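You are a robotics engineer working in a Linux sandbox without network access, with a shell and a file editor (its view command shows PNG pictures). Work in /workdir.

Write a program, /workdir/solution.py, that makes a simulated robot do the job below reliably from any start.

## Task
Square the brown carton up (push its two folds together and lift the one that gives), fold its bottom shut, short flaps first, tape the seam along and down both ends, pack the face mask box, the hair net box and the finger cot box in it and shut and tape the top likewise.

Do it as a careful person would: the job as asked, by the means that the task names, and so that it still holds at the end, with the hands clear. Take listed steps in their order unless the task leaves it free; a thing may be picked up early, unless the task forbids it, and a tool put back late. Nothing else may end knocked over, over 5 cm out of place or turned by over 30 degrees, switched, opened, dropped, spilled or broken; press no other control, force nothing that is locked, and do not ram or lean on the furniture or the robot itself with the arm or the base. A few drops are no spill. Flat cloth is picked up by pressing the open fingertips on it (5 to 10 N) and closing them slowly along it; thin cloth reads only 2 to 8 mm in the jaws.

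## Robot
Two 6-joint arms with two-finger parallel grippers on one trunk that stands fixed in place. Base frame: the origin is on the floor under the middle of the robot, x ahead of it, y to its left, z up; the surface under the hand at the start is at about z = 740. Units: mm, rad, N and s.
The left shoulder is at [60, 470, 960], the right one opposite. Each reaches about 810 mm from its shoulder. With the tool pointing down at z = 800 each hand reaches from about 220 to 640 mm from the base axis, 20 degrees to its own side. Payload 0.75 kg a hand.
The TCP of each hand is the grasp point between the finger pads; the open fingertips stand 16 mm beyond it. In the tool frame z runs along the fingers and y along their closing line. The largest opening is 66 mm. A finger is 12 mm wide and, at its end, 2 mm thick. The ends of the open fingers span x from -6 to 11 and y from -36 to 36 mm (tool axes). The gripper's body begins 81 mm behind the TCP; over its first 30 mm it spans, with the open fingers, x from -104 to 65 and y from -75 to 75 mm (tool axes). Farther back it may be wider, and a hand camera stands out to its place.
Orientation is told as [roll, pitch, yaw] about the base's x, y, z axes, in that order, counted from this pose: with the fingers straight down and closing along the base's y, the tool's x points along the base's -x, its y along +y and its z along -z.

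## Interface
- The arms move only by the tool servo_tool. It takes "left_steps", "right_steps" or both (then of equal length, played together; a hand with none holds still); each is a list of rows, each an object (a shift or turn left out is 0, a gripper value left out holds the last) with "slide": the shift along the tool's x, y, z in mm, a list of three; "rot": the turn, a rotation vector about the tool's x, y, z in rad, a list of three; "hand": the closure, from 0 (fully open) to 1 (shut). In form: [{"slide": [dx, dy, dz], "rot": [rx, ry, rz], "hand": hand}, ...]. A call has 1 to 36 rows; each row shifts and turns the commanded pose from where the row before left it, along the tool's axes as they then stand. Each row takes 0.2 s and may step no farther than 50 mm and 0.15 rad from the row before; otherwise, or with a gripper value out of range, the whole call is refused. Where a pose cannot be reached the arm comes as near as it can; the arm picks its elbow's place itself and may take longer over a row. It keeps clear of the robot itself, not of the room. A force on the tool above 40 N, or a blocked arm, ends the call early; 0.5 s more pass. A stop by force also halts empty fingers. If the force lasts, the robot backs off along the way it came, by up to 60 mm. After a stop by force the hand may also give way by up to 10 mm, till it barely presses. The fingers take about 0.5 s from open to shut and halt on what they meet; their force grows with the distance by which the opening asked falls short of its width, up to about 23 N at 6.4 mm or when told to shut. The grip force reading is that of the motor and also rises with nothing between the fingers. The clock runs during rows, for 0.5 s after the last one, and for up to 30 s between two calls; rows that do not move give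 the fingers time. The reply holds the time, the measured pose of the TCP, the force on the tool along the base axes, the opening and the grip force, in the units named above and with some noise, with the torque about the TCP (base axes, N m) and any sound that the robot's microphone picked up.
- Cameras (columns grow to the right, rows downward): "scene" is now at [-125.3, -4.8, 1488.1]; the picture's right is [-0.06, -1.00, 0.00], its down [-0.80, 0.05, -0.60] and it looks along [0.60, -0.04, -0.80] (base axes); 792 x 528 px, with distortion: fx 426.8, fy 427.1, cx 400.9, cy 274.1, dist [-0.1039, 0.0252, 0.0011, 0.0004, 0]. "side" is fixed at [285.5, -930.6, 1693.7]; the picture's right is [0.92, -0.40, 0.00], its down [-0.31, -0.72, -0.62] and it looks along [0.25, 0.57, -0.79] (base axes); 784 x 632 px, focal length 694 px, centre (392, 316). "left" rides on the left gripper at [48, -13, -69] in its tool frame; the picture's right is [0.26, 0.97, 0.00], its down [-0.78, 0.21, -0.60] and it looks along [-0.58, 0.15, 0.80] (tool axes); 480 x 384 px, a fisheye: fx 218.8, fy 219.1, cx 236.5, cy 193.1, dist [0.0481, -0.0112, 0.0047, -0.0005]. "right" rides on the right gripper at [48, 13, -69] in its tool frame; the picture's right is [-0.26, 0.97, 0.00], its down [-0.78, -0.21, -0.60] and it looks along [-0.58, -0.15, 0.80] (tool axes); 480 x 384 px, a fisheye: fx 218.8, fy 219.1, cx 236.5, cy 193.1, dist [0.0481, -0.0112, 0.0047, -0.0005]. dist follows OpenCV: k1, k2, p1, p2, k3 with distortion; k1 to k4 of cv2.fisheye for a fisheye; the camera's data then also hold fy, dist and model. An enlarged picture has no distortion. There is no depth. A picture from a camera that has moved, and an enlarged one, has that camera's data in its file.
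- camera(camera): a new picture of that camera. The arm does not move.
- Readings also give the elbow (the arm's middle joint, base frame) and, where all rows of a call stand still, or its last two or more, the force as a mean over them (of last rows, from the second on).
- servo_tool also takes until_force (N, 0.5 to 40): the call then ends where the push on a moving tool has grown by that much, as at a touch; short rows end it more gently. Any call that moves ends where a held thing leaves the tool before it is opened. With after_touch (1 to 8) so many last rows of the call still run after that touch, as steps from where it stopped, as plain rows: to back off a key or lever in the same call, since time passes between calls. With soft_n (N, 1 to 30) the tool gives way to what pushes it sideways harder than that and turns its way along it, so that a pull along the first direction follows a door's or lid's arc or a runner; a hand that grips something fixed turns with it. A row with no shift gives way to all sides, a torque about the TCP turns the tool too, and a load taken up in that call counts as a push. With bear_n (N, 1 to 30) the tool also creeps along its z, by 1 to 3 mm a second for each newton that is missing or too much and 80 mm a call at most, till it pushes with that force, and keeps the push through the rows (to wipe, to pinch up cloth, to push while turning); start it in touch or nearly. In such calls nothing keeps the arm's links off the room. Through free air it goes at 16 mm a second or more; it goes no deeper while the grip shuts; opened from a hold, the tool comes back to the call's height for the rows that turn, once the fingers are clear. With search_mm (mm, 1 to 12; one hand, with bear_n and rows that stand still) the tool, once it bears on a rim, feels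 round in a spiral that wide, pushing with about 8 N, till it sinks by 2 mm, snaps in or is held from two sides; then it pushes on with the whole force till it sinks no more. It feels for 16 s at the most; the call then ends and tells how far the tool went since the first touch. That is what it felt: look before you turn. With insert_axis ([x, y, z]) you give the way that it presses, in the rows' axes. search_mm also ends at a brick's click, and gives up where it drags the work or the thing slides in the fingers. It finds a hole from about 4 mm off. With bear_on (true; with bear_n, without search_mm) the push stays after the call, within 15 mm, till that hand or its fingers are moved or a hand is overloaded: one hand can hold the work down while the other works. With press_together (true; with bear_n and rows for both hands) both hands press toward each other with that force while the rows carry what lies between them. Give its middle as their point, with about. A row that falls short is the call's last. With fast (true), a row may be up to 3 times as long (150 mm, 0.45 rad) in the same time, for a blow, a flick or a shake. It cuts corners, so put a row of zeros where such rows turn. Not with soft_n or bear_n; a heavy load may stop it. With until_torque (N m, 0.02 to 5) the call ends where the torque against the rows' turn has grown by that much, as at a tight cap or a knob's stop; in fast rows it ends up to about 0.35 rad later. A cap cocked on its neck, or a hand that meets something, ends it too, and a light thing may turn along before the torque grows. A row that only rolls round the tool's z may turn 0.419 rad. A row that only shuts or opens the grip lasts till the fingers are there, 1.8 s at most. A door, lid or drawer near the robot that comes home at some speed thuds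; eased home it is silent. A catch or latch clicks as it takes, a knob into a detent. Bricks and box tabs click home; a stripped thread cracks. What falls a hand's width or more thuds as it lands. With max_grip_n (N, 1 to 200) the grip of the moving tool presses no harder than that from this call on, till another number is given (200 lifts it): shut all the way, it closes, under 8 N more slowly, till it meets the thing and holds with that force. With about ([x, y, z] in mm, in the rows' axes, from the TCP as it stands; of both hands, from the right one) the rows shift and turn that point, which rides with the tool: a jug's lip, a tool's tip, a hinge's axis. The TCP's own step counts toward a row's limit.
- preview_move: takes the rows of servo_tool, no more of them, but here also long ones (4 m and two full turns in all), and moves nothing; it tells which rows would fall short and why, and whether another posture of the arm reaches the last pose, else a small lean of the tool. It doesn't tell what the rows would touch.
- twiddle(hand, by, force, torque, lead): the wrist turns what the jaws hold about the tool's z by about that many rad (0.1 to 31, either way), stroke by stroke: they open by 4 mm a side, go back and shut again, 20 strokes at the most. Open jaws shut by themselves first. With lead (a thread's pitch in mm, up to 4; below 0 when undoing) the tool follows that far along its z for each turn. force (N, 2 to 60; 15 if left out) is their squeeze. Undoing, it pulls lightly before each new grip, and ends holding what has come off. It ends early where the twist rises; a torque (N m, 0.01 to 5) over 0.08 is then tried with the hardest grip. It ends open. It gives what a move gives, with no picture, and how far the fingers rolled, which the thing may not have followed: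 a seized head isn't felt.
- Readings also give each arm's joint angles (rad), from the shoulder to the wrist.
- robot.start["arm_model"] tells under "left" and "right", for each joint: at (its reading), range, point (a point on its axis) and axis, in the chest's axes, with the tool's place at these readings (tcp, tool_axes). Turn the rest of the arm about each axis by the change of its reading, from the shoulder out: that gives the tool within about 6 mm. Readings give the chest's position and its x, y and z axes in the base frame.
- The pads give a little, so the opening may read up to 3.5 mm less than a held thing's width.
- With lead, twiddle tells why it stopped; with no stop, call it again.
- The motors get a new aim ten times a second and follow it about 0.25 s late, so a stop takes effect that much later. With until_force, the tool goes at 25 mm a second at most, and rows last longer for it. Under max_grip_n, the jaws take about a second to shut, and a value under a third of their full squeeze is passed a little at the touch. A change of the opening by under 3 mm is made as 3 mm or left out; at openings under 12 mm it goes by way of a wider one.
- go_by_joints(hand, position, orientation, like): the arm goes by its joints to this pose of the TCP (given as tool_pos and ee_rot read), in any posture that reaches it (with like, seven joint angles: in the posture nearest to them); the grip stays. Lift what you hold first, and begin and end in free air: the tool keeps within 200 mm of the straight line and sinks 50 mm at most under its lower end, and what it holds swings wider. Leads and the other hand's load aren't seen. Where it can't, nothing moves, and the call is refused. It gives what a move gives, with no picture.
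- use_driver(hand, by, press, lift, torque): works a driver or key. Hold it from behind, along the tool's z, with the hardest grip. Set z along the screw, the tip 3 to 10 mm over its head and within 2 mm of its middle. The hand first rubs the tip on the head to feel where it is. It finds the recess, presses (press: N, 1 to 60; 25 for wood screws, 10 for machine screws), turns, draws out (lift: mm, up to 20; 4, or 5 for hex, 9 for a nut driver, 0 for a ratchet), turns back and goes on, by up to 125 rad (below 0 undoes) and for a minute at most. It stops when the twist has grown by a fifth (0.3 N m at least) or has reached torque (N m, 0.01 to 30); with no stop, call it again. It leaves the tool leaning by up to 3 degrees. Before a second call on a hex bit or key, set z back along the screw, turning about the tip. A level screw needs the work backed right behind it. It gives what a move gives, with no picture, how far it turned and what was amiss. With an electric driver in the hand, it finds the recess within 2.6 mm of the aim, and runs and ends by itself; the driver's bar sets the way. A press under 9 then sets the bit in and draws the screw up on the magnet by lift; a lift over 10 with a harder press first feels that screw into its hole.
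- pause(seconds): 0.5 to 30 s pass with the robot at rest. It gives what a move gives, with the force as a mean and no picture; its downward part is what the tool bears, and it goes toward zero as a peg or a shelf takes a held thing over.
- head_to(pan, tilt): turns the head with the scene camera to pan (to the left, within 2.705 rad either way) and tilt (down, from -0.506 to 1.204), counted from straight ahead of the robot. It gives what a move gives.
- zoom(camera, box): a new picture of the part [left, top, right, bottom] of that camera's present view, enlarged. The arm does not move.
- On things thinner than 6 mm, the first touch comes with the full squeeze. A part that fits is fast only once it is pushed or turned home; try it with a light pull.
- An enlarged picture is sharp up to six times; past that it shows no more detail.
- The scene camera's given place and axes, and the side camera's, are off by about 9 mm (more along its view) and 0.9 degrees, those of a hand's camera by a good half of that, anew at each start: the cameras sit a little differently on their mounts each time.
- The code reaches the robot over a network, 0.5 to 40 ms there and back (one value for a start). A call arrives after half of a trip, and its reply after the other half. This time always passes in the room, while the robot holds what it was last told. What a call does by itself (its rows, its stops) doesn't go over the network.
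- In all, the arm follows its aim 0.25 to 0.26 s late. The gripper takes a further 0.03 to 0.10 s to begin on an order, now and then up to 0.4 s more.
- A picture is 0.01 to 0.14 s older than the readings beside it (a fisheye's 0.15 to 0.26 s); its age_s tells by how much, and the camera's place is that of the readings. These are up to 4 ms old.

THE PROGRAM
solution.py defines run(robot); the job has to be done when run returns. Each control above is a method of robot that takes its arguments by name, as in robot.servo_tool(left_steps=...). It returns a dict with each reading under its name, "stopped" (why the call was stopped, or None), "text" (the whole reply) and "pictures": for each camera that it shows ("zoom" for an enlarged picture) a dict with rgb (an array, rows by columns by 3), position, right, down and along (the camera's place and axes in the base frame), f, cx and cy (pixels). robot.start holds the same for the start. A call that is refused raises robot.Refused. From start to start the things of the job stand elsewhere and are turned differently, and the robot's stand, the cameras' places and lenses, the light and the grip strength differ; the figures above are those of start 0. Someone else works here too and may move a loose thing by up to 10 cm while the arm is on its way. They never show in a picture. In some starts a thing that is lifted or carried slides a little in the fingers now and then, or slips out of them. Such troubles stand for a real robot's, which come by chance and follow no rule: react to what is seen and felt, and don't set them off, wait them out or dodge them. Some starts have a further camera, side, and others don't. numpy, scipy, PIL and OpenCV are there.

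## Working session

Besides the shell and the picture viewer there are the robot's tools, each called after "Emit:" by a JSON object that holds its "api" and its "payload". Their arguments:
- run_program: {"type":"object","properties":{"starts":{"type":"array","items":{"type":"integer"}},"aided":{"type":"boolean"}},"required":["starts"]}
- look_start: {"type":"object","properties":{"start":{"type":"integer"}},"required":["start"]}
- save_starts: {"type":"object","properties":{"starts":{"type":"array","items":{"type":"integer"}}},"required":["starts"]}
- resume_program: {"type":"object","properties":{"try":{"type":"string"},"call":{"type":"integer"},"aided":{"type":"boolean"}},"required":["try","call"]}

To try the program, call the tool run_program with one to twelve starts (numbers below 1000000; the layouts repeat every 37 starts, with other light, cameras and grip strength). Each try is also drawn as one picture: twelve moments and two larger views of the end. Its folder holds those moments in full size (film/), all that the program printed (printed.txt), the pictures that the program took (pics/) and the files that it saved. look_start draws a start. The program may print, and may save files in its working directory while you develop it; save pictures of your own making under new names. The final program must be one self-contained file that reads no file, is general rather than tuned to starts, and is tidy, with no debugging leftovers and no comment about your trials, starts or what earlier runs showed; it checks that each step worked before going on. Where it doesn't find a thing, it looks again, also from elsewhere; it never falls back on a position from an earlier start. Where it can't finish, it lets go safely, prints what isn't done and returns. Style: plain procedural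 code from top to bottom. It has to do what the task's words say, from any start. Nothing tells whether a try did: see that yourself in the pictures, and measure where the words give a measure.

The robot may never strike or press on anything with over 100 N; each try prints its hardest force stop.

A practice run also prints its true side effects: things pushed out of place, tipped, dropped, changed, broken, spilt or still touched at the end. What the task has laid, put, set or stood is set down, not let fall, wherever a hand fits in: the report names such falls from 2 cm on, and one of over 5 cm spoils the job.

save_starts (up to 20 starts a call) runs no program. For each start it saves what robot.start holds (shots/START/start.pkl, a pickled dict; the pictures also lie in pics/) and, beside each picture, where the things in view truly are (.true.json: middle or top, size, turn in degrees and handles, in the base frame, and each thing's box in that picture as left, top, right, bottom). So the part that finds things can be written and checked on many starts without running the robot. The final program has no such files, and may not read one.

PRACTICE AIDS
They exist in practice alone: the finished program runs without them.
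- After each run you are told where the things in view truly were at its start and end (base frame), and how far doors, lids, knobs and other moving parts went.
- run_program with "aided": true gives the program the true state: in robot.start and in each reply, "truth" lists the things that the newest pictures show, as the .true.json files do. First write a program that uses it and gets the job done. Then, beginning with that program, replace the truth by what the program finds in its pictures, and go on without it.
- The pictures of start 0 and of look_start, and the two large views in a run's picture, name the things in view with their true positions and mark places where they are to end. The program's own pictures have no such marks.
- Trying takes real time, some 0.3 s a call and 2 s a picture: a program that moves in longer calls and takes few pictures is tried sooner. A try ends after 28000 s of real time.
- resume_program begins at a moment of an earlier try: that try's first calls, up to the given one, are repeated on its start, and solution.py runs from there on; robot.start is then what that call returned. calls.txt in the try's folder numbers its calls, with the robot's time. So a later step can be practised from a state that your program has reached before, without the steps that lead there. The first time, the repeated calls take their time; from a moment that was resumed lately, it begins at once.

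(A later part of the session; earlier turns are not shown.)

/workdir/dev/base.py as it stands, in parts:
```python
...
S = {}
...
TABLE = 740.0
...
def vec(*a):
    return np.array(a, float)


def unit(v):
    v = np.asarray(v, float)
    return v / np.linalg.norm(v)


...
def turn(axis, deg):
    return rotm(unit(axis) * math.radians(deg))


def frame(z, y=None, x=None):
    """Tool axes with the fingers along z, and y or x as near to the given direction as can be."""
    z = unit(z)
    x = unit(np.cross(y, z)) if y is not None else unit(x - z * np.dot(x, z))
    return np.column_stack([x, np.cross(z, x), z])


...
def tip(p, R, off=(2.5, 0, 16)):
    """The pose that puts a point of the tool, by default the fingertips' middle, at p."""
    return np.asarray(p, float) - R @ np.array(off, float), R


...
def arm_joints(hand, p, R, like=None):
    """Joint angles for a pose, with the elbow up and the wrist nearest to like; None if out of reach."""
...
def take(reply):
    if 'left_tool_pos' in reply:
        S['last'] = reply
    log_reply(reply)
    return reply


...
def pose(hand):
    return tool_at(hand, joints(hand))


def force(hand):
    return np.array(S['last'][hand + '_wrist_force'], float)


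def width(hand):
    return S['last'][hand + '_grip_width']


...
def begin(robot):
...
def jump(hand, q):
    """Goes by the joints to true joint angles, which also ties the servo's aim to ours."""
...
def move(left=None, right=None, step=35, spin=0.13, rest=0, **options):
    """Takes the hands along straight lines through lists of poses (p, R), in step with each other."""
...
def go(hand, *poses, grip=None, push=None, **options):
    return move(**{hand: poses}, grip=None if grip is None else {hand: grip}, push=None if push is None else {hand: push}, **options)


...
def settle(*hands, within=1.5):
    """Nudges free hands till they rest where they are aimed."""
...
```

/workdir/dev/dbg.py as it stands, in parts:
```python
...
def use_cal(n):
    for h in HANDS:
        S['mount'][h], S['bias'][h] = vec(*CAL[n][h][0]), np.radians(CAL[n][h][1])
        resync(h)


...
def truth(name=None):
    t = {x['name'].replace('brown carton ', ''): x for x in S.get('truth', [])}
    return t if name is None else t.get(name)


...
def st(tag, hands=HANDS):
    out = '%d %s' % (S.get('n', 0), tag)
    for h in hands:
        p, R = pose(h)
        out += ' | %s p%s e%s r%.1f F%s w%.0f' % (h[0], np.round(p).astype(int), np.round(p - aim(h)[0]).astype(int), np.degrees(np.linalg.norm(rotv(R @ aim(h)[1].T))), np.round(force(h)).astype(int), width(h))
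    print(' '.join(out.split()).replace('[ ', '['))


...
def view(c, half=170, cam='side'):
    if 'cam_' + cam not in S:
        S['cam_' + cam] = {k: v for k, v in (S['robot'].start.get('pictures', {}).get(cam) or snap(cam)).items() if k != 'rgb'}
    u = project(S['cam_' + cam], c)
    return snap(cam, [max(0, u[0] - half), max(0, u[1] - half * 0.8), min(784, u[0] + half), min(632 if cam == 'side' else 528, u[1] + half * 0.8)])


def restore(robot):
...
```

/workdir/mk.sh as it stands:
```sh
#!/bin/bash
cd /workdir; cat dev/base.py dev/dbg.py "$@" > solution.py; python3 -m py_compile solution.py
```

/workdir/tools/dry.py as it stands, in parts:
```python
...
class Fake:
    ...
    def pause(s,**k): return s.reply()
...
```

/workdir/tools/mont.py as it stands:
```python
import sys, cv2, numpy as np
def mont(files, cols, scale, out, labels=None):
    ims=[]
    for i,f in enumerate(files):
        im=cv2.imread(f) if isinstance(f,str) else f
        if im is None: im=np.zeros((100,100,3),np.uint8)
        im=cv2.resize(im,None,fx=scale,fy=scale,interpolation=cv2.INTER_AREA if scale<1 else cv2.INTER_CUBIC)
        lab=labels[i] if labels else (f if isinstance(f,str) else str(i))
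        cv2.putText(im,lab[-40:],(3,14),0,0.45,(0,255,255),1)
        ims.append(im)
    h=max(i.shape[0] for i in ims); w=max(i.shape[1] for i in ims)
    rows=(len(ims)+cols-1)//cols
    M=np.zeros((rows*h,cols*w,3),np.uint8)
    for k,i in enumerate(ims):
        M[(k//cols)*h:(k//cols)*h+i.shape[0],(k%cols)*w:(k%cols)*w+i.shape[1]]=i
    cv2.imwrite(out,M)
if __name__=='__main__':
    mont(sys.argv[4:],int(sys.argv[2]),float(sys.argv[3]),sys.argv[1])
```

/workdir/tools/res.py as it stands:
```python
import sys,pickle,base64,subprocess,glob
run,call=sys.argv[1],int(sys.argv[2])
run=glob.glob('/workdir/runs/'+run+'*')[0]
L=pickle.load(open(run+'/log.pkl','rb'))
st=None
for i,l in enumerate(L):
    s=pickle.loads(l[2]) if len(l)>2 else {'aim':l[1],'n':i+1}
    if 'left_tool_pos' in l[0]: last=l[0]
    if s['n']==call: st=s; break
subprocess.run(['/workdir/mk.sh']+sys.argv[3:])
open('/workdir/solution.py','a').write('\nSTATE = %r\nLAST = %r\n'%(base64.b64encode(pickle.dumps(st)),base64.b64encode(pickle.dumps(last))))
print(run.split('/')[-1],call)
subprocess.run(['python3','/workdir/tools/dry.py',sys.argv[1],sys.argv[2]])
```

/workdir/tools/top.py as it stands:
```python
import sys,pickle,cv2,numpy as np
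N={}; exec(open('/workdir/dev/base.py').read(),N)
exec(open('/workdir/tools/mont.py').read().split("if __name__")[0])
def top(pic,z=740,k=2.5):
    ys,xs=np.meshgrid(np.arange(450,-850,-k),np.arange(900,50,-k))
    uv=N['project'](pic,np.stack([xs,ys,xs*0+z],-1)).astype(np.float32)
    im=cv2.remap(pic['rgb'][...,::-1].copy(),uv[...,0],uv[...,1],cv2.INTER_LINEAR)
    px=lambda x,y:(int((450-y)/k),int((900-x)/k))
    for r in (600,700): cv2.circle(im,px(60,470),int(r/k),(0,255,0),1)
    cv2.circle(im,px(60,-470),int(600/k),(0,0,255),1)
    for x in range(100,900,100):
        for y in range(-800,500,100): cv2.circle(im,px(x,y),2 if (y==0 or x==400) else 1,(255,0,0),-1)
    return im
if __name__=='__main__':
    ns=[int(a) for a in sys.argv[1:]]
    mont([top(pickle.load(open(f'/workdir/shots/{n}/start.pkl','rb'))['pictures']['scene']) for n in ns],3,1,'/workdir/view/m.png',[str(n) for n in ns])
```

Emit:
{"api": "run_program", "payload": {"starts": [11], "aided": true}}

```text
start 11: the program crashed; ended at 0 s after 0 calls; force stops 0; side effects: none; picture: runs/028_start11/film.png
truly, at the start (base frame, mm): brown carton middle [353.0, -135.0, 742.0], turned -90.0 degrees; face mask box middle [528.0, 151.0, 765.0], turned -90.0 degrees; brown carton inside top [308.0, -135.0, 828.0], turned -90.0 degrees; hair net box middle [440.0, 151.0, 763.0], turned -90.0 degrees; finger cot box middle [354.0, 151.0, 761.0], turned -90.0 degrees; order tray middle [440.0, 151.0, 745.0], turned -90.0 degrees; brown carton back wall middle [353.0, -305.0, 752.0], turned to 178.0 degrees (shut 90.0, open 0.0); brown carton left wall middle [353.0, -100.0, 749.0], turned to 2.0 degrees (shut 90.0, open 0.0); brown carton back top flap middle [447.0, -305.0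, 752.0], turned to 0.0 degrees (shut 90.0, open 0.0); brown carton back bottom flap middle [259.0, -305.0, 752.0], turned to 0.0 degrees (shut 90.0, open 0.0); brown carton right wall middle [353.0, -340.0, 745.0], turned to 2.0 degrees (shut 90.0, open 0.0); brown carton front top flap middle [447.0, -135.0, 742.0], turned to 0.0 degrees (shut 90.0, open 0.0); brown carton front bottom flap middle [259.0, -135.0, 742.0], turned to 0.0 degrees (shut 90.0, open 0.0); brown carton left top flap middle [443.0, -100.0, 749.0], turned to 0.0 degrees (shut 90.0, open 0.0); brown carton left bottom flap middle [263.0, -100.0, 749.0], turned to 0.0 degrees (shut 90.0, open 0.0); brown carton right top flap middle [443.0, -340.0, 745.0], turned to -0.0 degrees (shut 90.0, open 0.0)
truly, at the end (base frame, mm): brown carton middle [353.0, -135.0, 742.0], turned -90.0 degrees; face mask box middle [528.0, 151.0, 765.0], turned -90.0 degrees; brown carton inside top [308.0, -135.0, 828.0], turned -90.0 degrees; hair net box middle [440.0, 151.0, 763.0], turned -90.0 degrees; finger cot box middle [354.0, 151.0, 761.0], turned -90.0 degrees; order tray middle [440.0, 151.0, 745.0], turned -90.0 degrees; brown carton back wall middle [353.0, -305.0, 752.0], turned to 178.0 degrees (shut 90.0, open 0.0); brown carton left wall middle [353.0, -100.0, 749.0], turned to 2.0 degrees (shut 90.0, open 0.0); brown carton back top flap middle [447.0, -305.0, 752.0], turned to 0.0 degrees (shut 90.0, open 0.0); brown carton back bottom flap middle [259.0, -305.0, 752.0], turned to 0.0 degrees (shut 90.0, open 0.0); brown carton right wall middle [353.0, -340.0, 745.0], turned to 2.0 degrees (shut 90.0, open 0.0); brown carton front top flap middle [447.0, -135.0, 742.0], turned to 0.0 degrees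 (shut 90.0, open 0.0); brown carton front bottom flap middle [259.0, -135.0, 742.0], turned to 0.0 degrees (shut 90.0, open 0.0); brown carton left top flap middle [443.0, -100.0, 749.0], turned to 0.0 degrees (shut 90.0, open 0.0); brown carton left bottom flap middle [263.0, -100.0, 749.0], turned to 0.0 degrees (shut 90.0, open 0.0); brown carton right top flap middle [443.0, -340.0, 745.0], turned to -0.0 degrees (shut 90.0, open 0.0)
truly, parts that move: brown carton back wall turns from 90 (shut) to 0 (open) degrees: 178 at the start, 178 to 178 on the way, 178 at the end; brown carton left wall turns from 90 (shut) to 0 (open) degrees: 2 at the start, 2 to 2 on the way, 2 at the end; brown carton back top flap turns from 90 (shut) to 0 (open) degrees: 0 at the start, 0 to 0 on the way, 0 at the end; brown carton back bottom flap turns from 90 (shut) to 0 (open) degrees: 0 at the start, 0 to 0 on the way, 0 at the end; brown carton right wall turns from 90 (shut) to 0 (open) degrees: 2 at the start, 2 to 2 on the way, 2 at the end; brown carton front top flap turns from 90 (shut) to 0 (open) degrees: 0 at the start, 0 to 0 on the way, 0 at the end; brown carton front bottom flap turns from 90 (shut) to 0 (open) degrees: 0 at the start, 0 to 0 on the way, 0 at the end; brown carton left top flap turns from 90 (shut) to 0 (open) degrees: 0 at the start, 0 to 0 on the way, 0 at the end
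Traceback (most recent call last):
  File "solution.py", line 372, in run
    test(robot)
    ~~~~^^^^^^^
  File "solution.py", line 391, in test
    a = -unit(vec(*t['axis'][:2], 0)); e = np.cross(a, Z)
                   ~^^^^^^^^
TypeError: 'NoneType' object is not subscriptable
```

```bash
cd /workdir; python3 - <<'E'
s=open('dev/dbg.py').read()
s=s.replace("for x in S.get('truth', [])}","for x in S.get('truth') or S['robot'].start.get('truth', [])}")
open('dev/dbg.py','w').write(s)
E
./mk.sh dev/e10.py; python3 tools/dry.py 11
```

```text
dry ok 53 calls 55 s
```

Emit:
{"api": "run_program", "payload": {"starts": [11], "aided": true}}

```text
start 11: the program ran to its end; ended at 65 s after 59 calls; force stops 0; side effects: carton left is still touched; picture: runs/029_start11/film.png
truly, at the start (base frame, mm): brown carton middle [353.0, -135.0, 742.0], turned -90.0 degrees; face mask box middle [528.0, 151.0, 765.0], turned -90.0 degrees; brown carton inside top [308.0, -135.0, 828.0], turned -90.0 degrees; hair net box middle [440.0, 151.0, 763.0], turned -90.0 degrees; finger cot box middle [354.0, 151.0, 761.0], turned -90.0 degrees; order tray middle [440.0, 151.0, 745.0], turned -90.0 degrees; brown carton back wall middle [353.0, -305.0, 752.0], turned to 178.0 degrees (shut 90.0, open 0.0); brown carton left wall middle [353.0, -100.0, 749.0], turned to 2.0 degrees (shut 90.0, open 0.0); brown carton back top flap middle [447.0, -305.0, 752.0], turned to 0.0 degrees (shut 90.0, open 0.0); brown carton back bottom flap middle [259.0, -305.0, 752.0], turned to 0.0 degrees (shut 90.0, open 0.0); brown carton right wall middle [353.0, -340.0, 745.0], turned to 2.0 degrees (shut 90.0, open 0.0); brown carton front top flap middle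 [447.0, -135.0, 742.0], turned to 0.0 degrees (shut 90.0, open 0.0); brown carton front bottom flap middle [259.0, -135.0, 742.0], turned to 0.0 degrees (shut 90.0, open 0.0); brown carton left top flap middle [443.0, -100.0, 749.0], turned to 0.0 degrees (shut 90.0, open 0.0); brown carton left bottom flap middle [263.0, -100.0, 749.0], turned to 0.0 degrees (shut 90.0, open 0.0); brown carton right top flap middle [443.0, -340.0, 745.0], turned to -0.0 degrees (shut 90.0, open 0.0)
truly, at the end (base frame, mm): brown carton middle [355.0, -116.0, 742.0], turned -89.0 degrees; face mask box middle [528.0, 151.0, 765.0], turned -90.0 degrees; brown carton inside top [310.0, -117.0, 828.0], turned -89.0 degrees; hair net box middle [440.0, 151.0, 763.0], turned -90.0 degrees; finger cot box middle [354.0, 151.0, 761.0], turned -90.0 degrees; brown carton left wall middle [355.0, -81.0, 749.0], turned to 2.0 degrees (shut 90.0, open 0.0); brown carton right wall middle [358.0, -321.0, 745.0], turned to 2.0 degrees (shut 90.0, open 0.0); brown carton left bottom flap middle [265.0, -82.0, 749.0], turned to 0.0 degrees (shut 90.0, open 0.0); brown carton left top flap middle [444.0, -80.0, 749.0], turned to 0.0 degrees (shut 90.0, open 0.0); brown carton back wall middle [357.0, -286.0, 752.0], turned to 178.0 degrees (shut 90.0, open 0.0); brown carton right top flap middle [448.0, -320.0, 745.0], turned to -0.1 degrees (shut 90.0, open 0.0); brown carton front bottom flap middle [261.0, -117.0, 742.0], turned to 0.0 degrees (shut 90.0, open 0.0); brown carton front top flap middle [449.0, -115.0, 742.0], turned to 0.0 degrees (shut 90.0, open 0.0); brown carton right bottom flap middle [268.0, -322.0, 745.0], turned to -0.1 degrees (shut 90.0, open 0.0); red tape gun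 middle [373.0, -550.0, 769.0], turned 0.0 degrees; brown carton back top flap middle [451.0, -285.0, 751.0], turned to 0.1 degrees (shut 90.0, open 0.0)
truly, parts that move: brown carton back wall turns from 90 (shut) to 0 (open) degrees: 178 at the start, 174.1 to 178 on the way, 178 at the end; brown carton left wall turns from 90 (shut) to 0 (open) degrees: 2 at the start, 2 to 5.9 on the way, 2 at the end; brown carton back top flap turns from 90 (shut) to 0 (open) degrees: 0 at the start, 0 to 0.1 on the way, 0.1 at the end; brown carton back bottom flap turns from 90 (shut) to 0 (open) degrees: 0 at the start, 0 to 0.1 on the way, 0.1 at the end; brown carton right wall turns from 90 (shut) to 0 (open) degrees: 2 at the start, 2 to 5.9 on the way, 2 at the end; brown carton front top flap turns from 90 (shut) to 0 (open) degrees: 0 at the start, 0 to 0 on the way, 0 at the end; brown carton front bottom flap turns from 90 (shut) to 0 (open) degrees: 0 at the start, 0 to 0 on the way, 0 at the end; brown carton left top flap turns from 90 (shut) to 0 (open) degrees: 0 at the start, 0 to 0 on the way, 0 at the end
V 3 10 tips 744.6 749.1
11 F12 a=2.0 752.0 z 744.7 749.5 | l p[356 -40 773] e[0 -2 2] r0.5 F[0 11 2] w66 | r p[355 -395 771] e[0 1 -1] r0.3 F[-4 -10 0] w66
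12 F12 a=2.4 759.0 z 744.7 759.1 | l p[356 -40 773] e[0 -2 2] r0.5 F[-1 10 0] w66 | r p[353 -394 781] e[-2 1 -3] r0.8 F[-1 -10 -4] w66
13 F24 a=5.8 763.0 z 744.1 760.3 | l p[356 -40 773] e[1 -2 1] r0.6 F[-2 24 1] w66 | r p[354 -394 782] e[-2 1 -2] r0.7 F[0 -20 -3] w66
  after 2.0
V 3 7 tips 745.3 746.8
23 F12 a=2.0 752.0 z 745.1 746.8 | l p[357 -39 774] e[1 -1 2] r0.4 F[-3 13 2] w66 | r p[357 -394 768] e[1 1 0] r0.1 F[-2 -11 0] w66
24 F12 a=2.0 760.0 z 745.2 757.9 | l p[358 -40 774] e[1 -2 2] r0.5 F[-2 13 2] w66 | r p[356 -394 779] e[-1 1 -1] r0.2 F[0 -10 -4] w66
25 F24 a=2.0 760.0 z 745.7 758.6 | l p[358 -40 774] e[1 -2 3] r0.5 F[-3 26 1] w66 | r p[355 -394 780] e[-2 2 0] r0.9 F[-1 -21 -2] w66
  after 2.0
V 3 12.5 tips 745.1 752.2
31 F12 a=2.0 752.0 z 746.7 752.5 | l p[357 -40 775] e[1 -2 4] r0.7 F[-1 11 3] w66 | r p[360 -395 774] e[0 1 0] r0.2 F[-2 -10 2] w66
32 F12 a=2.0 758.0 z 746.8 761.9 | l p[358 -40 776] e[2 -2 4] r0.8 F[-1 14 4] w66 | r p[358 -395 783] e[-2 1 -3] r0.5 F[1 -12 -5] w66
33 F24 a=2.0 760.0 z 747.6 763.9 | l p[358 -41 776] e[2 -3 5] r0.9 F[-2 22 2] w66 | r p[358 -394 785] e[-2 1 -1] r0.7 F[0 -20 -2] w66
  after 2.0
V 0 10 tips 741.6 749.7
43 F12 a=2.0 752.0 z 742.3 750.0 | l p[355 -41 771] e[1 -1 2] r0.3 F[-3 13 1] w66 | r p[361 -395 772] e[-1 2 0] r0.2 F[-4 -10 1] w66
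44 F12 a=2.0 759.0 z 741.8 760.7 | l p[355 -42 770] e[0 -2 2] r0.5 F[-3 14 1] w66 | r p[359 -396 782] e[-3 2 -1] r0.7 F[-1 -9 -4] w66
45 F24 a=5.9 763.0 z 742.0 761.4 | l p[355 -42 771] e[0 -2 2] r0.6 F[-4 24 0] w66 | r p[360 -395 783] e[-2 2 -1] r0.8 F[1 -18 -2] w66
  after 2.0
V 5.5 10 tips 748.3 750.0
55 F12 a=2.0 752.0 z 754.5 750.2 | l p[340 -58 784] e[-16 -18 10] r2.4 F[-3 6 0] w66 | r p[359 -383 772] e[-4 14 1] r1.5 F[-4 -1 0] w66
56 F12 a=2.0 752.0 z 754.7 761.6 | l p[339 -59 784] e[-16 -19 10] r2.4 F[-3 3 1] w66 | r p[358 -383 783] e[-5 15 0] r2.0 F[-2 -1 -3] w66
57 F24 a=2.0 752.0 z 760.5 762.1 | l p[323 -77 790] e[-32 -37 16] r4.7 F[-2 3 0] w66 | r p[355 -369 784] e[-8 28 1] r3.5 F[-1 -1 -2] w66
  after 2.0
```

```bash
cd /workdir
cat > dev/e11.py <<'E'

def pad(p, R, d):
    return tip(p, R, (2.5, -33 * np.sign(R[:, 1] @ d), 16))


def tipz(h, d):
    p, R = pose(h)
    return round((p + R @ vec(2.5, -width(h) / 2 * np.sign(R[:, 1] @ d), 16))[2], 1)


def wall():
    t = truth()
    return ' '.join('%s%s' % (n[:1], [int(v) for v in t[n]['centre']]) for n in ('left wall', 'back wall') if n in t) + ' a=%s' % (t['left wall']['now'] if 'left wall' in t else None)


def test(robot):
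    begin(robot); use_cal(11)
    V = ((20, 10), (24, 10), (28, 8), (28, 12.5), (28, 10))
    for k, (phi, zr) in enumerate(V):
        t = truth('left wall')
        a = -unit(vec(*t['axis'][:2], 0)); e = np.cross(a, Z)
        L = vec(*t['pivot'][:2], TABLE) - e * 170
        RL, RR = frame(e * math.tan(math.radians(phi)) - Z, x=-a), frame(-e * 0.18 - Z, x=-a)
        l = lambda s, z: tip(L + e * (s - 2) + Z * z, RL)
        r = lambda s, z: pad(L + e * (410 + s) + Z * z, RR, -e)
        if k == 0:
            jump('left', arm_joints('left', *l(-20, 120))); jump('right', arm_joints('right', *r(20, 120)))
            move([l(-10, 25)], [r(10, 30)], grip={'left': 0, 'right': 66})
        move([l(-8, 5)], [r(8, zr + 4)], step=8)
        move([l(-6, 1)], [r(6, zr)], step=3, rest=1, push={'left': -Z * 2}); settle('right', within=1.0)
        move([l(0, 1)], [r(0, zr)], step=3, rest=1)
        out = 'V %s %s tips %s %s:' % (phi, zr, tipz('left', e), tipz('right', -e))
        for F, lift in ((12, 0), (12, 12), (18, 12), (24, 12), (30, 12)):
            move([l(0, 1)], [r(0, zr + lift)], step=4, rest=2, push={'left': e * F - Z * 2, 'right': -e * F * 1.12})
            out += ' F%d a=%s' % (force('left')[1], truth('left wall')['now'])
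            if truth('left wall')['now'] > 3:
                break
        print(out)
        if k == len(V) - 1:
            break
        move([l(0, 1)], [r(0, zr + 4)], rest=2, push={'left': e * 3, 'right': -e * 3})
        move([l(-8, 4)], [r(8, zr + 2)], rest=1, push={'left': e * 0, 'right': -e * 0})
    if truth('left wall')['now'] < 3:
        return
    def arc(deg, drop):
        c, s = math.cos(math.radians(deg)), math.sin(math.radians(deg))
        return r(170 * (c - 1) + (3.5 * s + drop * 0.18 if drop else 0), 3.5 + 170 * s - drop)
    strut = lambda deg, N: -N * (e * math.cos(math.radians(deg)) + Z * math.sin(math.radians(deg)))
    last = 6
    for deg, drop, N in ((20, 0, 10), (35, 7, 6), (50, 8, 4), (70, 8, 4)):
        move([l(0, 1)], [arc(d, drop) for d in np.linspace(last, deg, 4)[1:]], step=12, push={'left': -(strut(deg, N) @ e) * e - Z * 2, 'right': strut(deg, N)}); st('a%d %s' % (deg, wall()))
        last = deg
    view(L + e * 150 + Z * 90, 150)
    go('left', l(-15, 10), l(-110, 80), push=np.zeros(3)); st('off ' + wall())
    for deg in (90, 105, 115, 105, 90):
        go('right', *[arc(d, 8) for d in np.linspace(last, deg, 4)[1:]], step=12, push=strut(deg, 4)); st('a%d %s' % (deg, wall()), ['right'])
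        last = deg
    go('right', arc(90, -30), step=8, push=np.zeros(3), rest=3); st('free ' + wall())
    take(robot.pause(seconds=5)); st('wait ' + wall())
    view(L + e * 150 + Z * 90, 150)
E
./mk.sh dev/e11.py; python3 tools/dry.py 11
```

```text
dry ok 56 calls 59 s
```

Emit:
{"api": "run_program", "payload": {"starts": [11], "aided": true}}

```text
start 11: the program ran to its end; ended at 72 s after 56 calls; force stops 0; side effects: none; picture: runs/030_start11/film.png
truly, at the start (base frame, mm): brown carton middle [353.0, -135.0, 742.0], turned -90.0 degrees; face mask box middle [528.0, 151.0, 765.0], turned -90.0 degrees; brown carton inside top [308.0, -135.0, 828.0], turned -90.0 degrees; hair net box middle [440.0, 151.0, 763.0], turned -90.0 degrees; finger cot box middle [354.0, 151.0, 761.0], turned -90.0 degrees; order tray middle [440.0, 151.0, 745.0], turned -90.0 degrees; brown carton back wall middle [353.0, -305.0, 752.0], turned to 178.0 degrees (shut 90.0, open 0.0); brown carton left wall middle [353.0, -100.0, 749.0], turned to 2.0 degrees (shut 90.0, open 0.0); brown carton back top flap middle [447.0, -305.0, 752.0], turned to 0.0 degrees (shut 90.0, open 0.0); brown carton back bottom flap middle [259.0, -305.0, 752.0], turned to 0.0 degrees (shut 90.0, open 0.0); brown carton right wall middle [353.0, -340.0, 745.0], turned to 2.0 degrees (shut 90.0, open 0.0); brown carton front top flap middle [447.0, -135.0, 742.0], turned to 0.0 degrees (shut 90.0, open 0.0); brown carton front bottom flap middle [259.0, -135.0, 742.0], turned to 0.0 degrees (shut 90.0, open 0.0); brown carton left top flap middle [443.0, -100.0, 749.0], turned to 0.0 degrees (shut 90.0, open 0.0); brown carton left bottom flap middle [263.0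, -100.0, 749.0], turned to 0.0 degrees (shut 90.0, open 0.0); brown carton right top flap middle [443.0, -340.0, 745.0], turned to -0.0 degrees (shut 90.0, open 0.0)
truly, at the end (base frame, mm): brown carton middle [353.0, -74.0, 742.0], turned -88.0 degrees; face mask box middle [528.0, 151.0, 765.0], turned -90.0 degrees; brown carton inside top [308.0, -76.0, 828.0], turned -88.0 degrees; hair net box middle [440.0, 151.0, 763.0], turned -90.0 degrees; finger cot box middle [354.0, 151.0, 761.0], turned -90.0 degrees; order tray middle [440.0, 151.0, 745.0], turned -90.0 degrees; brown carton left wall middle [352.0, -37.0, 762.0], turned to 11.1 degrees (shut 90.0, open 0.0); brown carton left top flap middle [441.0, -34.0, 762.0], turned to 0.1 degrees (shut 90.0, open 0.0); brown carton back wall middle [358.0, -241.0, 778.0], turned to 168.9 degrees (shut 90.0, open 0.0); brown carton left bottom flap middle [262.0, -40.0, 762.0], turned to 0.1 degrees (shut 90.0, open 0.0); brown carton back top flap middle [452.0, -238.0, 778.0], turned to 0.1 degrees (shut 90.0, open 0.0); brown carton back bottom flap middle [265.0, -244.0, 778.0], turned to 0.1 degrees (shut 90.0, open 0.0); brown carton right wall middle [360.0, -278.0, 758.0], turned to 11.1 degrees (shut 90.0, open 0.0); brown carton front top flap middle [447.0, -71.0, 742.0], turned to 0.6 degrees (shut 90.0, open 0.0); brown carton front bottom flap middle [259.0, -77.0, 742.0], turned to 0.6 degrees (shut 90.0, open 0.0); brown carton right top flap middle [450.0, -275.0, 758.0], turned to -0.1 degrees (shut 90.0, open 0.0)
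truly, parts that move: brown carton back wall turns from 90 (shut) to 0 (open) degrees: 178 at the start, 115.9 to 178 on the way, 168.9 at the end; brown carton left wall turns from 90 (shut) to 0 (open) degrees: 2 at the start, 2 to 64.2 on the way, 11.1 at the end; brown carton back top flap turns from 90 (shut) to 0 (open) degrees: 0 at the start, 0 to 0.1 on the way, 0.1 at the end; brown carton back bottom flap turns from 90 (shut) to 0 (open) degrees: 0 at the start, 0 to 0.1 on the way, 0.1 at the end; brown carton right wall turns from 90 (shut) to 0 (open) degrees: 2 at the start, 2 to 64.2 on the way, 11.1 at the end; brown carton front top flap turns from 90 (shut) to 0 (open) degrees: 0 at the start, 0 to 0.6 on the way, 0.6 at the end; brown carton front bottom flap turns from 90 (shut) to 0 (open) degrees: 0 at the start, 0 to 0.6 on the way, 0.6 at the end; brown carton left top flap turns from 90 (shut) to 0 (open) degrees: 0 at the start, 0 to 0.1 on the way, 0.1 at the end
V 20 10 tips 741.6 749.8: F13 a=2.0 F12 a=4.7
V 24 10 tips 740.8 749.8: F13 a=2.0 F15 a=5.6
V 28 8 tips 741.5 747.6: F12 a=2.0 F13 a=2.0 F19 a=2.0 F24 a=6.2
V 28 12.5 tips 742.1 753.0: F14 a=2.0 F14 a=5.5
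V 28 10 tips 741.7 749.5: F10 a=2.0 F12 a=4.7
43 a20 l[357, -97, 768] b[357, -300, 796] a=13.4 | l p[356 -9 757] e[-1 -3 1] r0.6 F[0 7 3] w0 | r p[358 -389 820] e[-3 -3 -3] r0.6 F[0 -10 -3] w66
44 a35 l[357, -88, 789] b[358, -282, 832] a=30.6 | l p[357 -8 756] e[-1 -1 1] r0.5 F[-2 7 3] w0 | r p[358 -371 852] e[-3 -3 -4] r0.6 F[0 -6 -3] w66
45 a50 l[358, -75, 805] b[359, -257, 865] a=44.6 | l p[357 -7 756] e[0 -1 1] r0.5 F[-1 5 3] w0 | r p[360 -347 884] e[-1 -7 -3] r0.9 F[-1 -7 0] w66
46 a70 l[359, -51, 821] b[361, -209, 899] a=64.2 | l p[358 -6 755] e[1 1 0] r0.3 F[-1 5 5] w0 | r p[362 -299 917] e[2 -10 1] r1.0 F[-4 -8 9] w66
48 off l[352, -37, 762] b[358, -241, 778] a=11.1 | l p[356 104 830] e[0 0 -4] r0.4 F[4 -4 -2] w0 | r p[358 -289 915] e[-2 0 -2] r0.7 F[-3 -1 0] w66
49 a90 l[352, -37, 762] b[358, -241, 778] a=11.1 | r p[358 -234 923] e[-2 -3 -4] r0.7 F[-5 -3 -1] w66
50 a105 l[352, -37, 762] b[358, -241, 778] a=11.1 | r p[358 -192 917] e[-2 -4 -4] r0.9 F[-4 -4 0] w66
51 a115 l[352, -37, 762] b[358, -241, 778] a=11.1 | r p[359 -164 907] e[0 -5 -4] r1.0 F[-4 -4 0] w66
52 a105 l[352, -37, 762] b[358, -241, 778] a=11.1 | r p[359 -187 915] e[-1 0 -6] r1.1 F[4 3 -1] w66
53 a90 l[352, -37, 762] b[358, -241, 778] a=11.1 | r p[358 -230 922] e[-2 2 -5] r0.9 F[4 3 0] w66
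54 free l[352, -37, 762] b[358, -241, 778] a=11.1 | l p[355 105 830] e[-1 2 -4] r0.4 F[2 -3 -3] w0 | r p[360 -225 962] e[0 -1 -3] r0.8 F[0 0 -3] w66
55 wait l[352, -37, 762] b[358, -241, 778] a=11.1 | l p[354 105 830] e[-2 2 -4] r0.5 F[3 -3 -1] w0 | r p[360 -225 964] e[0 0 -1] r0.5 F[0 0 -2] w66
```

```bash
cd /workdir
cat >> dev/dbg.py <<'E'


def true_carton():
    """Centre, axes (left to right, front to back, top to bottom), shear, flap angles from the truth."""
    t = truth()
    shear = next(t[n]['now'] if n != 'back wall' else 180 - t[n]['now'] for n in ('left wall', 'right wall', 'back wall') if n in t)
    d = vec(math.cos(math.radians(shear)), math.sin(math.radians(shear)), 0)
    A, B = [], []
    for name, along, mid, half in (('front', X, -d * 85, 51), ('right', d, X * 120, 47), ('back', -X, d * 85, 51), ('left', -d, -X * 120, 47)):
        mid = mid + np.cross(along, Z) * 1.75
        if name + ' wall' in t:
            A.append(mid); B.append(t[name + ' wall']['centre'])
        for end, s in (('top', -1), ('bottom', 1)):
            if '%s %s flap' % (name, end) in t:
                A.append(mid + Z * s * half); B.append(t['%s %s flap' % (name, end)]['pivot'])
    A, B = np.array(A), np.array(B, float)
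    R = Rotation.align_vectors(B - B.mean(0), A - A.mean(0))[0].as_matrix()
    return B.mean(0) - R @ A.mean(0), R, shear


def cs():
    c, R, shear = true_carton()
    t = truth()
    f = lambda end: '/'.join('%.0f' % t['%s %s flap' % (n, end)]['now'] if '%s %s flap' % (n, end) in t else '-' for n in ('left', 'right', 'front', 'back'))
    return 'c%s yaw%.0f e_z%.2f b%s sh%.0f B%s T%s' % (c.round().astype(int), math.degrees(math.atan2(R[1, 0], R[0, 0])), R[2, 0], R[:, 2].round(2), shear, f('bottom'), f('top'))
E
cat > dev/e12.py <<'E'

def pad(p, R, d):
    return tip(p, R, (2.5, -33 * np.sign(R[:, 1] @ d), 16))


def test(robot):
    restore(robot)
    c, C, th = true_carton()
    e = unit(C[:, 0] * vec(1, 1, 0)); a = np.cross(Z, e)
    L = c - e * (120 + 85 * math.cos(math.radians(th))); L[2] = TABLE
    lean = lambda d, deg: frame(d * math.sin(math.radians(deg)) - Z * math.cos(math.radians(deg)), x=-a)
    at = lambda s, z: L + e * s + Z * z
    cos, sin = lambda d: math.cos(math.radians(d)), lambda d: math.sin(math.radians(d))
    arc = lambda deg, s: pad(at(s + 240 + 170 * cos(deg) + 3.5 * sin(deg) + 1, 3.5 + 170 * sin(deg) - 5), lean(-e, 10), -e)
    strut = lambda deg, N: -N * (e * cos(deg) + Z * sin(deg))
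    st('start ' + cs())
    for deg, s, phi in ((60, 20, 30), (75, 40, 40), (90, 40, 42)):
        move([tip(at(s - 4, 1), lean(e, phi))], [arc(deg, s)], step=8, push={'left': e * (3 * cos(deg) + 0.5) - Z, 'right': strut(deg, 3)}); st('a%d %s' % (deg, cs()))
    L = L + e * 40
    go('left', tip(at(-15, 15), lean(e, 42)), tip(at(-25, 80), lean(e, 60)), tip(at(-25, 130), lean(e, 90)), push=np.zeros(3)); st('off ' + cs())
    go('left', tip(at(-4, 130), lean(e, 90)), grip=56, step=8, rest=1); st('on ' + cs())
    view(at(120, 90), 150)
    go('right', pad(at(246, 140), lean(-e, 34), -e), step=8, push=-Z * 2); st('v34 ' + cs())
    move([tip(at(-3.5, 130), lean(e, 90))], [pad(at(243.5, 138), lean(-e, 34), -e)], rest=2, push={'left': e * 4, 'right': -e * 4}); st('pinch ' + cs())
    move([tip(at(-3.5, 130), lean(e, 90))], [pad(at(243.5, 136), lean(-e, d), -e) for d in (50, 70, 90)], push={'left': e * 7, 'right': -e * 7}); st('flat ' + cs())
    view(at(120, 90), 150)
E
python3 tools/res.py 030 45 dev/e12.py
```

```text
dry ok 11 calls 12 s
030_start11 45
```

Emit:
{"api": "resume_program", "payload": {"try": "030_start11", "call": 45, "aided": true}}

```text
start 11: the program ran to its end; ended at 65 s after 11 calls; force stops 3, the hardest at 49 N; side effects: carton right is still touched; carton left is still touched; picture: runs/031_start11/film.png
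truly, at the start (base frame, mm): brown carton middle [353.0, -135.0, 742.0], turned -90.0 degrees; face mask box middle [528.0, 151.0, 765.0], turned -90.0 degrees; brown carton inside top [308.0, -135.0, 828.0], turned -90.0 degrees; hair net box middle [440.0, 151.0, 763.0], turned -90.0 degrees; finger cot box middle [354.0, 151.0, 761.0], turned -90.0 degrees; order tray middle [440.0, 151.0, 745.0], turned -90.0 degrees; brown carton back wall middle [353.0, -305.0, 752.0], turned to 178.0 degrees (shut 90.0, open 0.0); brown carton left wall middle [353.0, -100.0, 749.0], turned to 2.0 degrees (shut 90.0, open 0.0); brown carton back top flap middle [447.0, -305.0, 752.0], turned to 0.0 degrees (shut 90.0, open 0.0); brown carton back bottom flap middle [259.0, -305.0, 752.0], turned to 0.0 degrees (shut 90.0, open 0.0); brown carton right wall middle [353.0, -340.0, 745.0], turned to 2.0 degrees (shut 90.0, open 0.0); brown carton front top flap middle [447.0, -135.0, 742.0], turned to 0.0 degrees (shut 90.0, open 0.0); brown carton front bottom flap middle [259.0, -135.0, 742.0], turned to 0.0 degrees (shut 90.0, open 0.0); brown carton left top flap middle [443.0, -100.0, 749.0], turned to 0.0 degrees (shut 90.0, open 0.0); brown carton left bottom flap middle [263.0, -100.0, 749.0], turned to 0.0 degrees (shut 90.0, open 0.0); brown carton right top flap middle [443.0, -340.0, 745.0], turned to -0.0 degrees (shut 90.0, open 0.0)
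truly, at the end (base frame, mm): brown carton middle [378.0, -156.0, 742.0], turned -91.0 degrees; face mask box middle [528.0, 151.0, 765.0], turned -90.0 degrees; brown carton inside top [334.0, -156.0, 829.0], turned -91.0 degrees; hair net box middle [440.0, 151.0, 763.0], turned -90.0 degrees; finger cot box middle [354.0, 151.0, 761.0], turned -90.0 degrees; brown carton left wall middle [380.0, -44.0, 828.0], turned to 83.3 degrees (shut 90.0, open 0.0); brown carton left bottom flap middle [290.0, -43.0, 828.0], turned to 0.0 degrees (shut 90.0, open 0.0); brown carton left top flap middle [470.0, -46.0, 828.0], turned to 0.0 degrees (shut 90.0, open 0.0); brown carton back wall middle [378.0, -176.0, 914.0], turned to 96.7 degrees (shut 90.0, open 0.0); brown carton right wall middle [376.0, -288.0, 828.0], turned to 83.3 degrees (shut 90.0, open 0.0); brown carton right top flap middle [466.0, -289.0, 828.0], turned to -0.0 degrees (shut 90.0, open 0.0); brown carton back top flap middle [472.0, -177.0, 914.0], turned to 0.1 degrees (shut 90.0, open 0.0); brown carton right bottom flap middle [286.0, -287.0, 828.0], turned to -0.0 degrees (shut 90.0, open 0.0); brown carton back bottom flap middle [284.0, -175.0, 914.0], turned to 0.1 degrees (shut 90.0, open 0.0); brown carton front bottom flap middle [284.0, -155.0, 742.0], turned to 0.0 degrees (shut 90.0, open 0.0); brown carton front top flap middle [472.0, -158.0, 742.0], turned to 0.2 degrees (shut 90.0, open 0.0)
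truly, parts that move: brown carton back wall turns from 90 (shut) to 0 (open) degrees: 178 at the start, 95.4 to 178 on the way, 96.7 at the end; brown carton left wall turns from 90 (shut) to 0 (open) degrees: 2 at the start, 2 to 84.6 on the way, 83.3 at the end; brown carton back top flap turns from 90 (shut) to 0 (open) degrees: 0 at the start, 0 to 0.1 on the way, 0.1 at the end; brown carton back bottom flap turns from 90 (shut) to 0 (open) degrees: 0 at the start, 0 to 0.1 on the way, 0.1 at the end; brown carton right wall turns from 90 (shut) to 0 (open) degrees: 2 at the start, 2 to 84.6 on the way, 83.3 at the end; brown carton front top flap turns from 90 (shut) to 0 (open) degrees: 0 at the start, 0 to 0.2 on the way, 0.2 at the end; brown carton front bottom flap turns from 90 (shut) to 0 (open) degrees: 0 at the start, 0 to 0 on the way, 0 at the end; brown carton left top flap turns from 90 (shut) to 0 (open) degrees: 0 at the start, 0 to 0 on the way, 0 at the end
45 start c[359 -196 804] yaw-90 e_z-0.00 b[-1. -0.01 0. ] sh45 B0/-0/0/0 T0/-0/0/0 | l p[357 -7 756] e[0 -1 1] r0.5 F[-2 5 3] w0 | r p[360 -347 884] e[-1 -7 -3] r0.9 F[-1 -5 -1] w66
46 a60 c[361 -198 813] yaw-90 e_z0.01 b[-1. 0.01 0. ] sh52 B0/-0/0/0 T0/-0/0/0 | l p[362 -18 755] e[3 6 0] r0.6 F[-4 9 3] w0 | r p[360 -339 902] e[-2 -4 -5] r0.8 F[-1 -4 -3] w66
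47 a75 c[365 -198 823] yaw-91 e_z-0.00 b[-1. 0.02 -0. ] sh67 B0/-0/0/0 T0/-0/0/0 | l p[367 -34 754] e[7 8 0] r0.7 F[0 4 3] w0 | r p[362 -321 921] e[0 -7 -3] r0.8 F[0 -4 0] w66
48 a90 c[365 -176 829] yaw-91 e_z-0.01 b[-1. 0.02 0. ] sh84 B0/-0/0/0 T0/-0/0/0 | l p[368 -35 754] e[8 6 1] r0.5 F[0 7 5] w0 | r p[364 -274 934] e[2 -4 4] r0.6 F[-4 -5 10] w66
49 off c[365 -175 828] yaw-91 e_z0.00 b[-1. 0.02 0. ] sh84 B0/-0/0/0 T0/-0/0/0 | l p[359 -15 872] e[-1 -1 2] r0.4 F[-3 2 2] w0 | r p[364 -273 934] e[2 -3 4] r0.5 F[-4 -4 10] w66
50 on c[365 -175 828] yaw-91 e_z0.00 b[-1. 0.02 0. ] sh84 B0/-0/0/0 T0/-0/0/0 | l p[361 -34 871] e[1 1 1] r0.2 F[-2 4 3] w56 | r p[364 -273 934] e[2 -3 4] r0.5 F[-3 -5 11] w66
STOP 53 stopped in row 4 (right hand): the force on the tool passed its limit at 49 N (the readings are from after the stop); the commanded pose is now the measured one
53 v34 c[368 -173 828] yaw-91 e_z0.00 b[-1. 0.02 0. ] sh84 B0/-0/0/0 T0/-0/0/0 | l p[364 -32 872] e[4 3 2] r0.2 F[-1 1 -1] w56 | r p[366 -278 943] e[0 0 0] r0.0 F[-2 -3 1] w66
STOP 54 stopped in row 4 (right hand): the force on the tool passed its limit at 42 N (the readings are from after the stop); the commanded pose is now the measured one
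54 pinch c[376 -167 829] yaw-90 e_z-0.00 b[-1. 0.01 0. ] sh85 B0/-0/0/0 T0/-0/0/0 | l p[370 -28 871] e[0 0 0] r0.0 F[0 1 0] w56 | r p[373 -277 946] e[0 0 0] r0.0 F[-2 -2 4] w65
STOP 55 stopped in row 5 (right hand): the force on the tool passed its limit at 43 N (the readings are from after the stop); the commanded pose is now the measured one
55 flat c[378 -166 828] yaw-91 e_z0.00 b[-1. 0.02 -0. ] sh83 B0/-0/0/0 T0/-0/0/0 | l p[371 -28 872] e[0 0 0] r0.0 F[0 0 0] w56 | r p[376 -289 949] e[0 0 0] r0.0 F[-3 -2 4] w65
```

```bash
cd /workdir
cat > dev/e12.py <<'E'

def pad(p, R, d):
    return tip(p, R, (2.5, -33 * np.sign(R[:, 1] @ d), 16))


cos, sin = lambda d: math.cos(math.radians(d)), lambda d: math.sin(math.radians(d))


def test(robot):
    restore(robot)
    c, C, th = true_carton()
    e = unit(C[:, 0] * vec(1, 1, 0)); a = np.cross(Z, e)
    L = c - e * (120 + 85 * cos(th)); L[2] = TABLE
    lean = lambda d, deg: frame(d * sin(deg) - Z * cos(deg), x=-a)
    at = lambda s, z: L + e * s + Z * z
    arc = lambda deg, s: pad(at(s + 240 + 170 * cos(deg), 4.5 + 170 * sin(deg)), lean(-e, 10), -e)
    strut = lambda deg, N: -N * (e * cos(deg) + Z * sin(deg))
    for deg, s, phi in ((60, 20, 30), (75, 40, 40), (90, 40, 42)):
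        move([tip(at(s - 5, 5), lean(e, phi))], [arc(deg, s)], step=8, push={'left': e * (2 * cos(deg) + 1), 'right': strut(deg, 2)}); st('a%d %s' % (deg, cs()))
    L = L + e * 40
    V = lambda s, z, deg=65: pad(at(s, z), lean(e, deg), e)
    go('left', tip(at(-15, 15), lean(e, 42)), tip(at(-30, 90), lean(e, 60)), V(-25, 135), push=np.zeros(3))
    go('left', V(-7, 127), V(-6, 117), grip=66, step=8, rest=1, push=-Z * 3); st('on ' + cs())
    go('right', pad(at(245, 195), lean(-e, 10), -e), push=np.zeros(3), step=10)
    go('right', tip(at(275, 210), lean(-e, 45)), tip(at(275, 117), lean(-e, 90)), grip=60); st('away ' + cs())
    move([V(-3.5, 117)], [tip(at(243.5, 117), lean(-e, 90))], step=8, rest=1); st('near ' + cs())
    move([V(-3.5, 117)], [tip(at(243.5, 117), lean(-e, 90))], rest=2, push={'left': e * 8 - Z, 'right': -e * 8}); st('pinch ' + cs())
    go('left', V(-3.5, 117, 92), push=e * 8); st('flat ' + cs())
    view(at(120, 90), 150)
    P = at(120, 117)
    def hold(P, roll, skew=0):
        M = turn(e, -roll)
        K = turn(M @ a, skew)
        return [pad(P - e * 123.5, M @ lean(e, 92), M @ -Z * -1)], [tip(P + e * 123.5, K @ M @ lean(-e, 90))]
    move(*hold(P + Z * 50, 0), step=15); st('up ' + cs())
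    for roll, z in ((30, 90), (60, 90), (90, 60)):
        move(*hold(P + Z * z, roll)); st('r%d %s' % (roll, cs()))
    view(at(120, 150), 170)
    for skew in (25, 0):
        move(*hold(P + Z * 60, 90, skew), spin=0.08, rest=2); st('k%d %s' % (skew, cs()))
E
python3 tools/res.py 030 45 dev/e12.py
```

```text
dry ok 19 calls 27 s
030_start11 45
```

```bash
cd /workdir; sed -i 's/pad(at(s, z), lean(e, deg), e)/pad(at(s, z), lean(e, deg), e + Z)/; s/for skew in (25, 0)/for skew in (-22, 0)/' dev/e12.py; python3 tools/res.py 030 45 dev/e12.py
```

```text
dry ok 19 calls 25 s
030_start11 45
```

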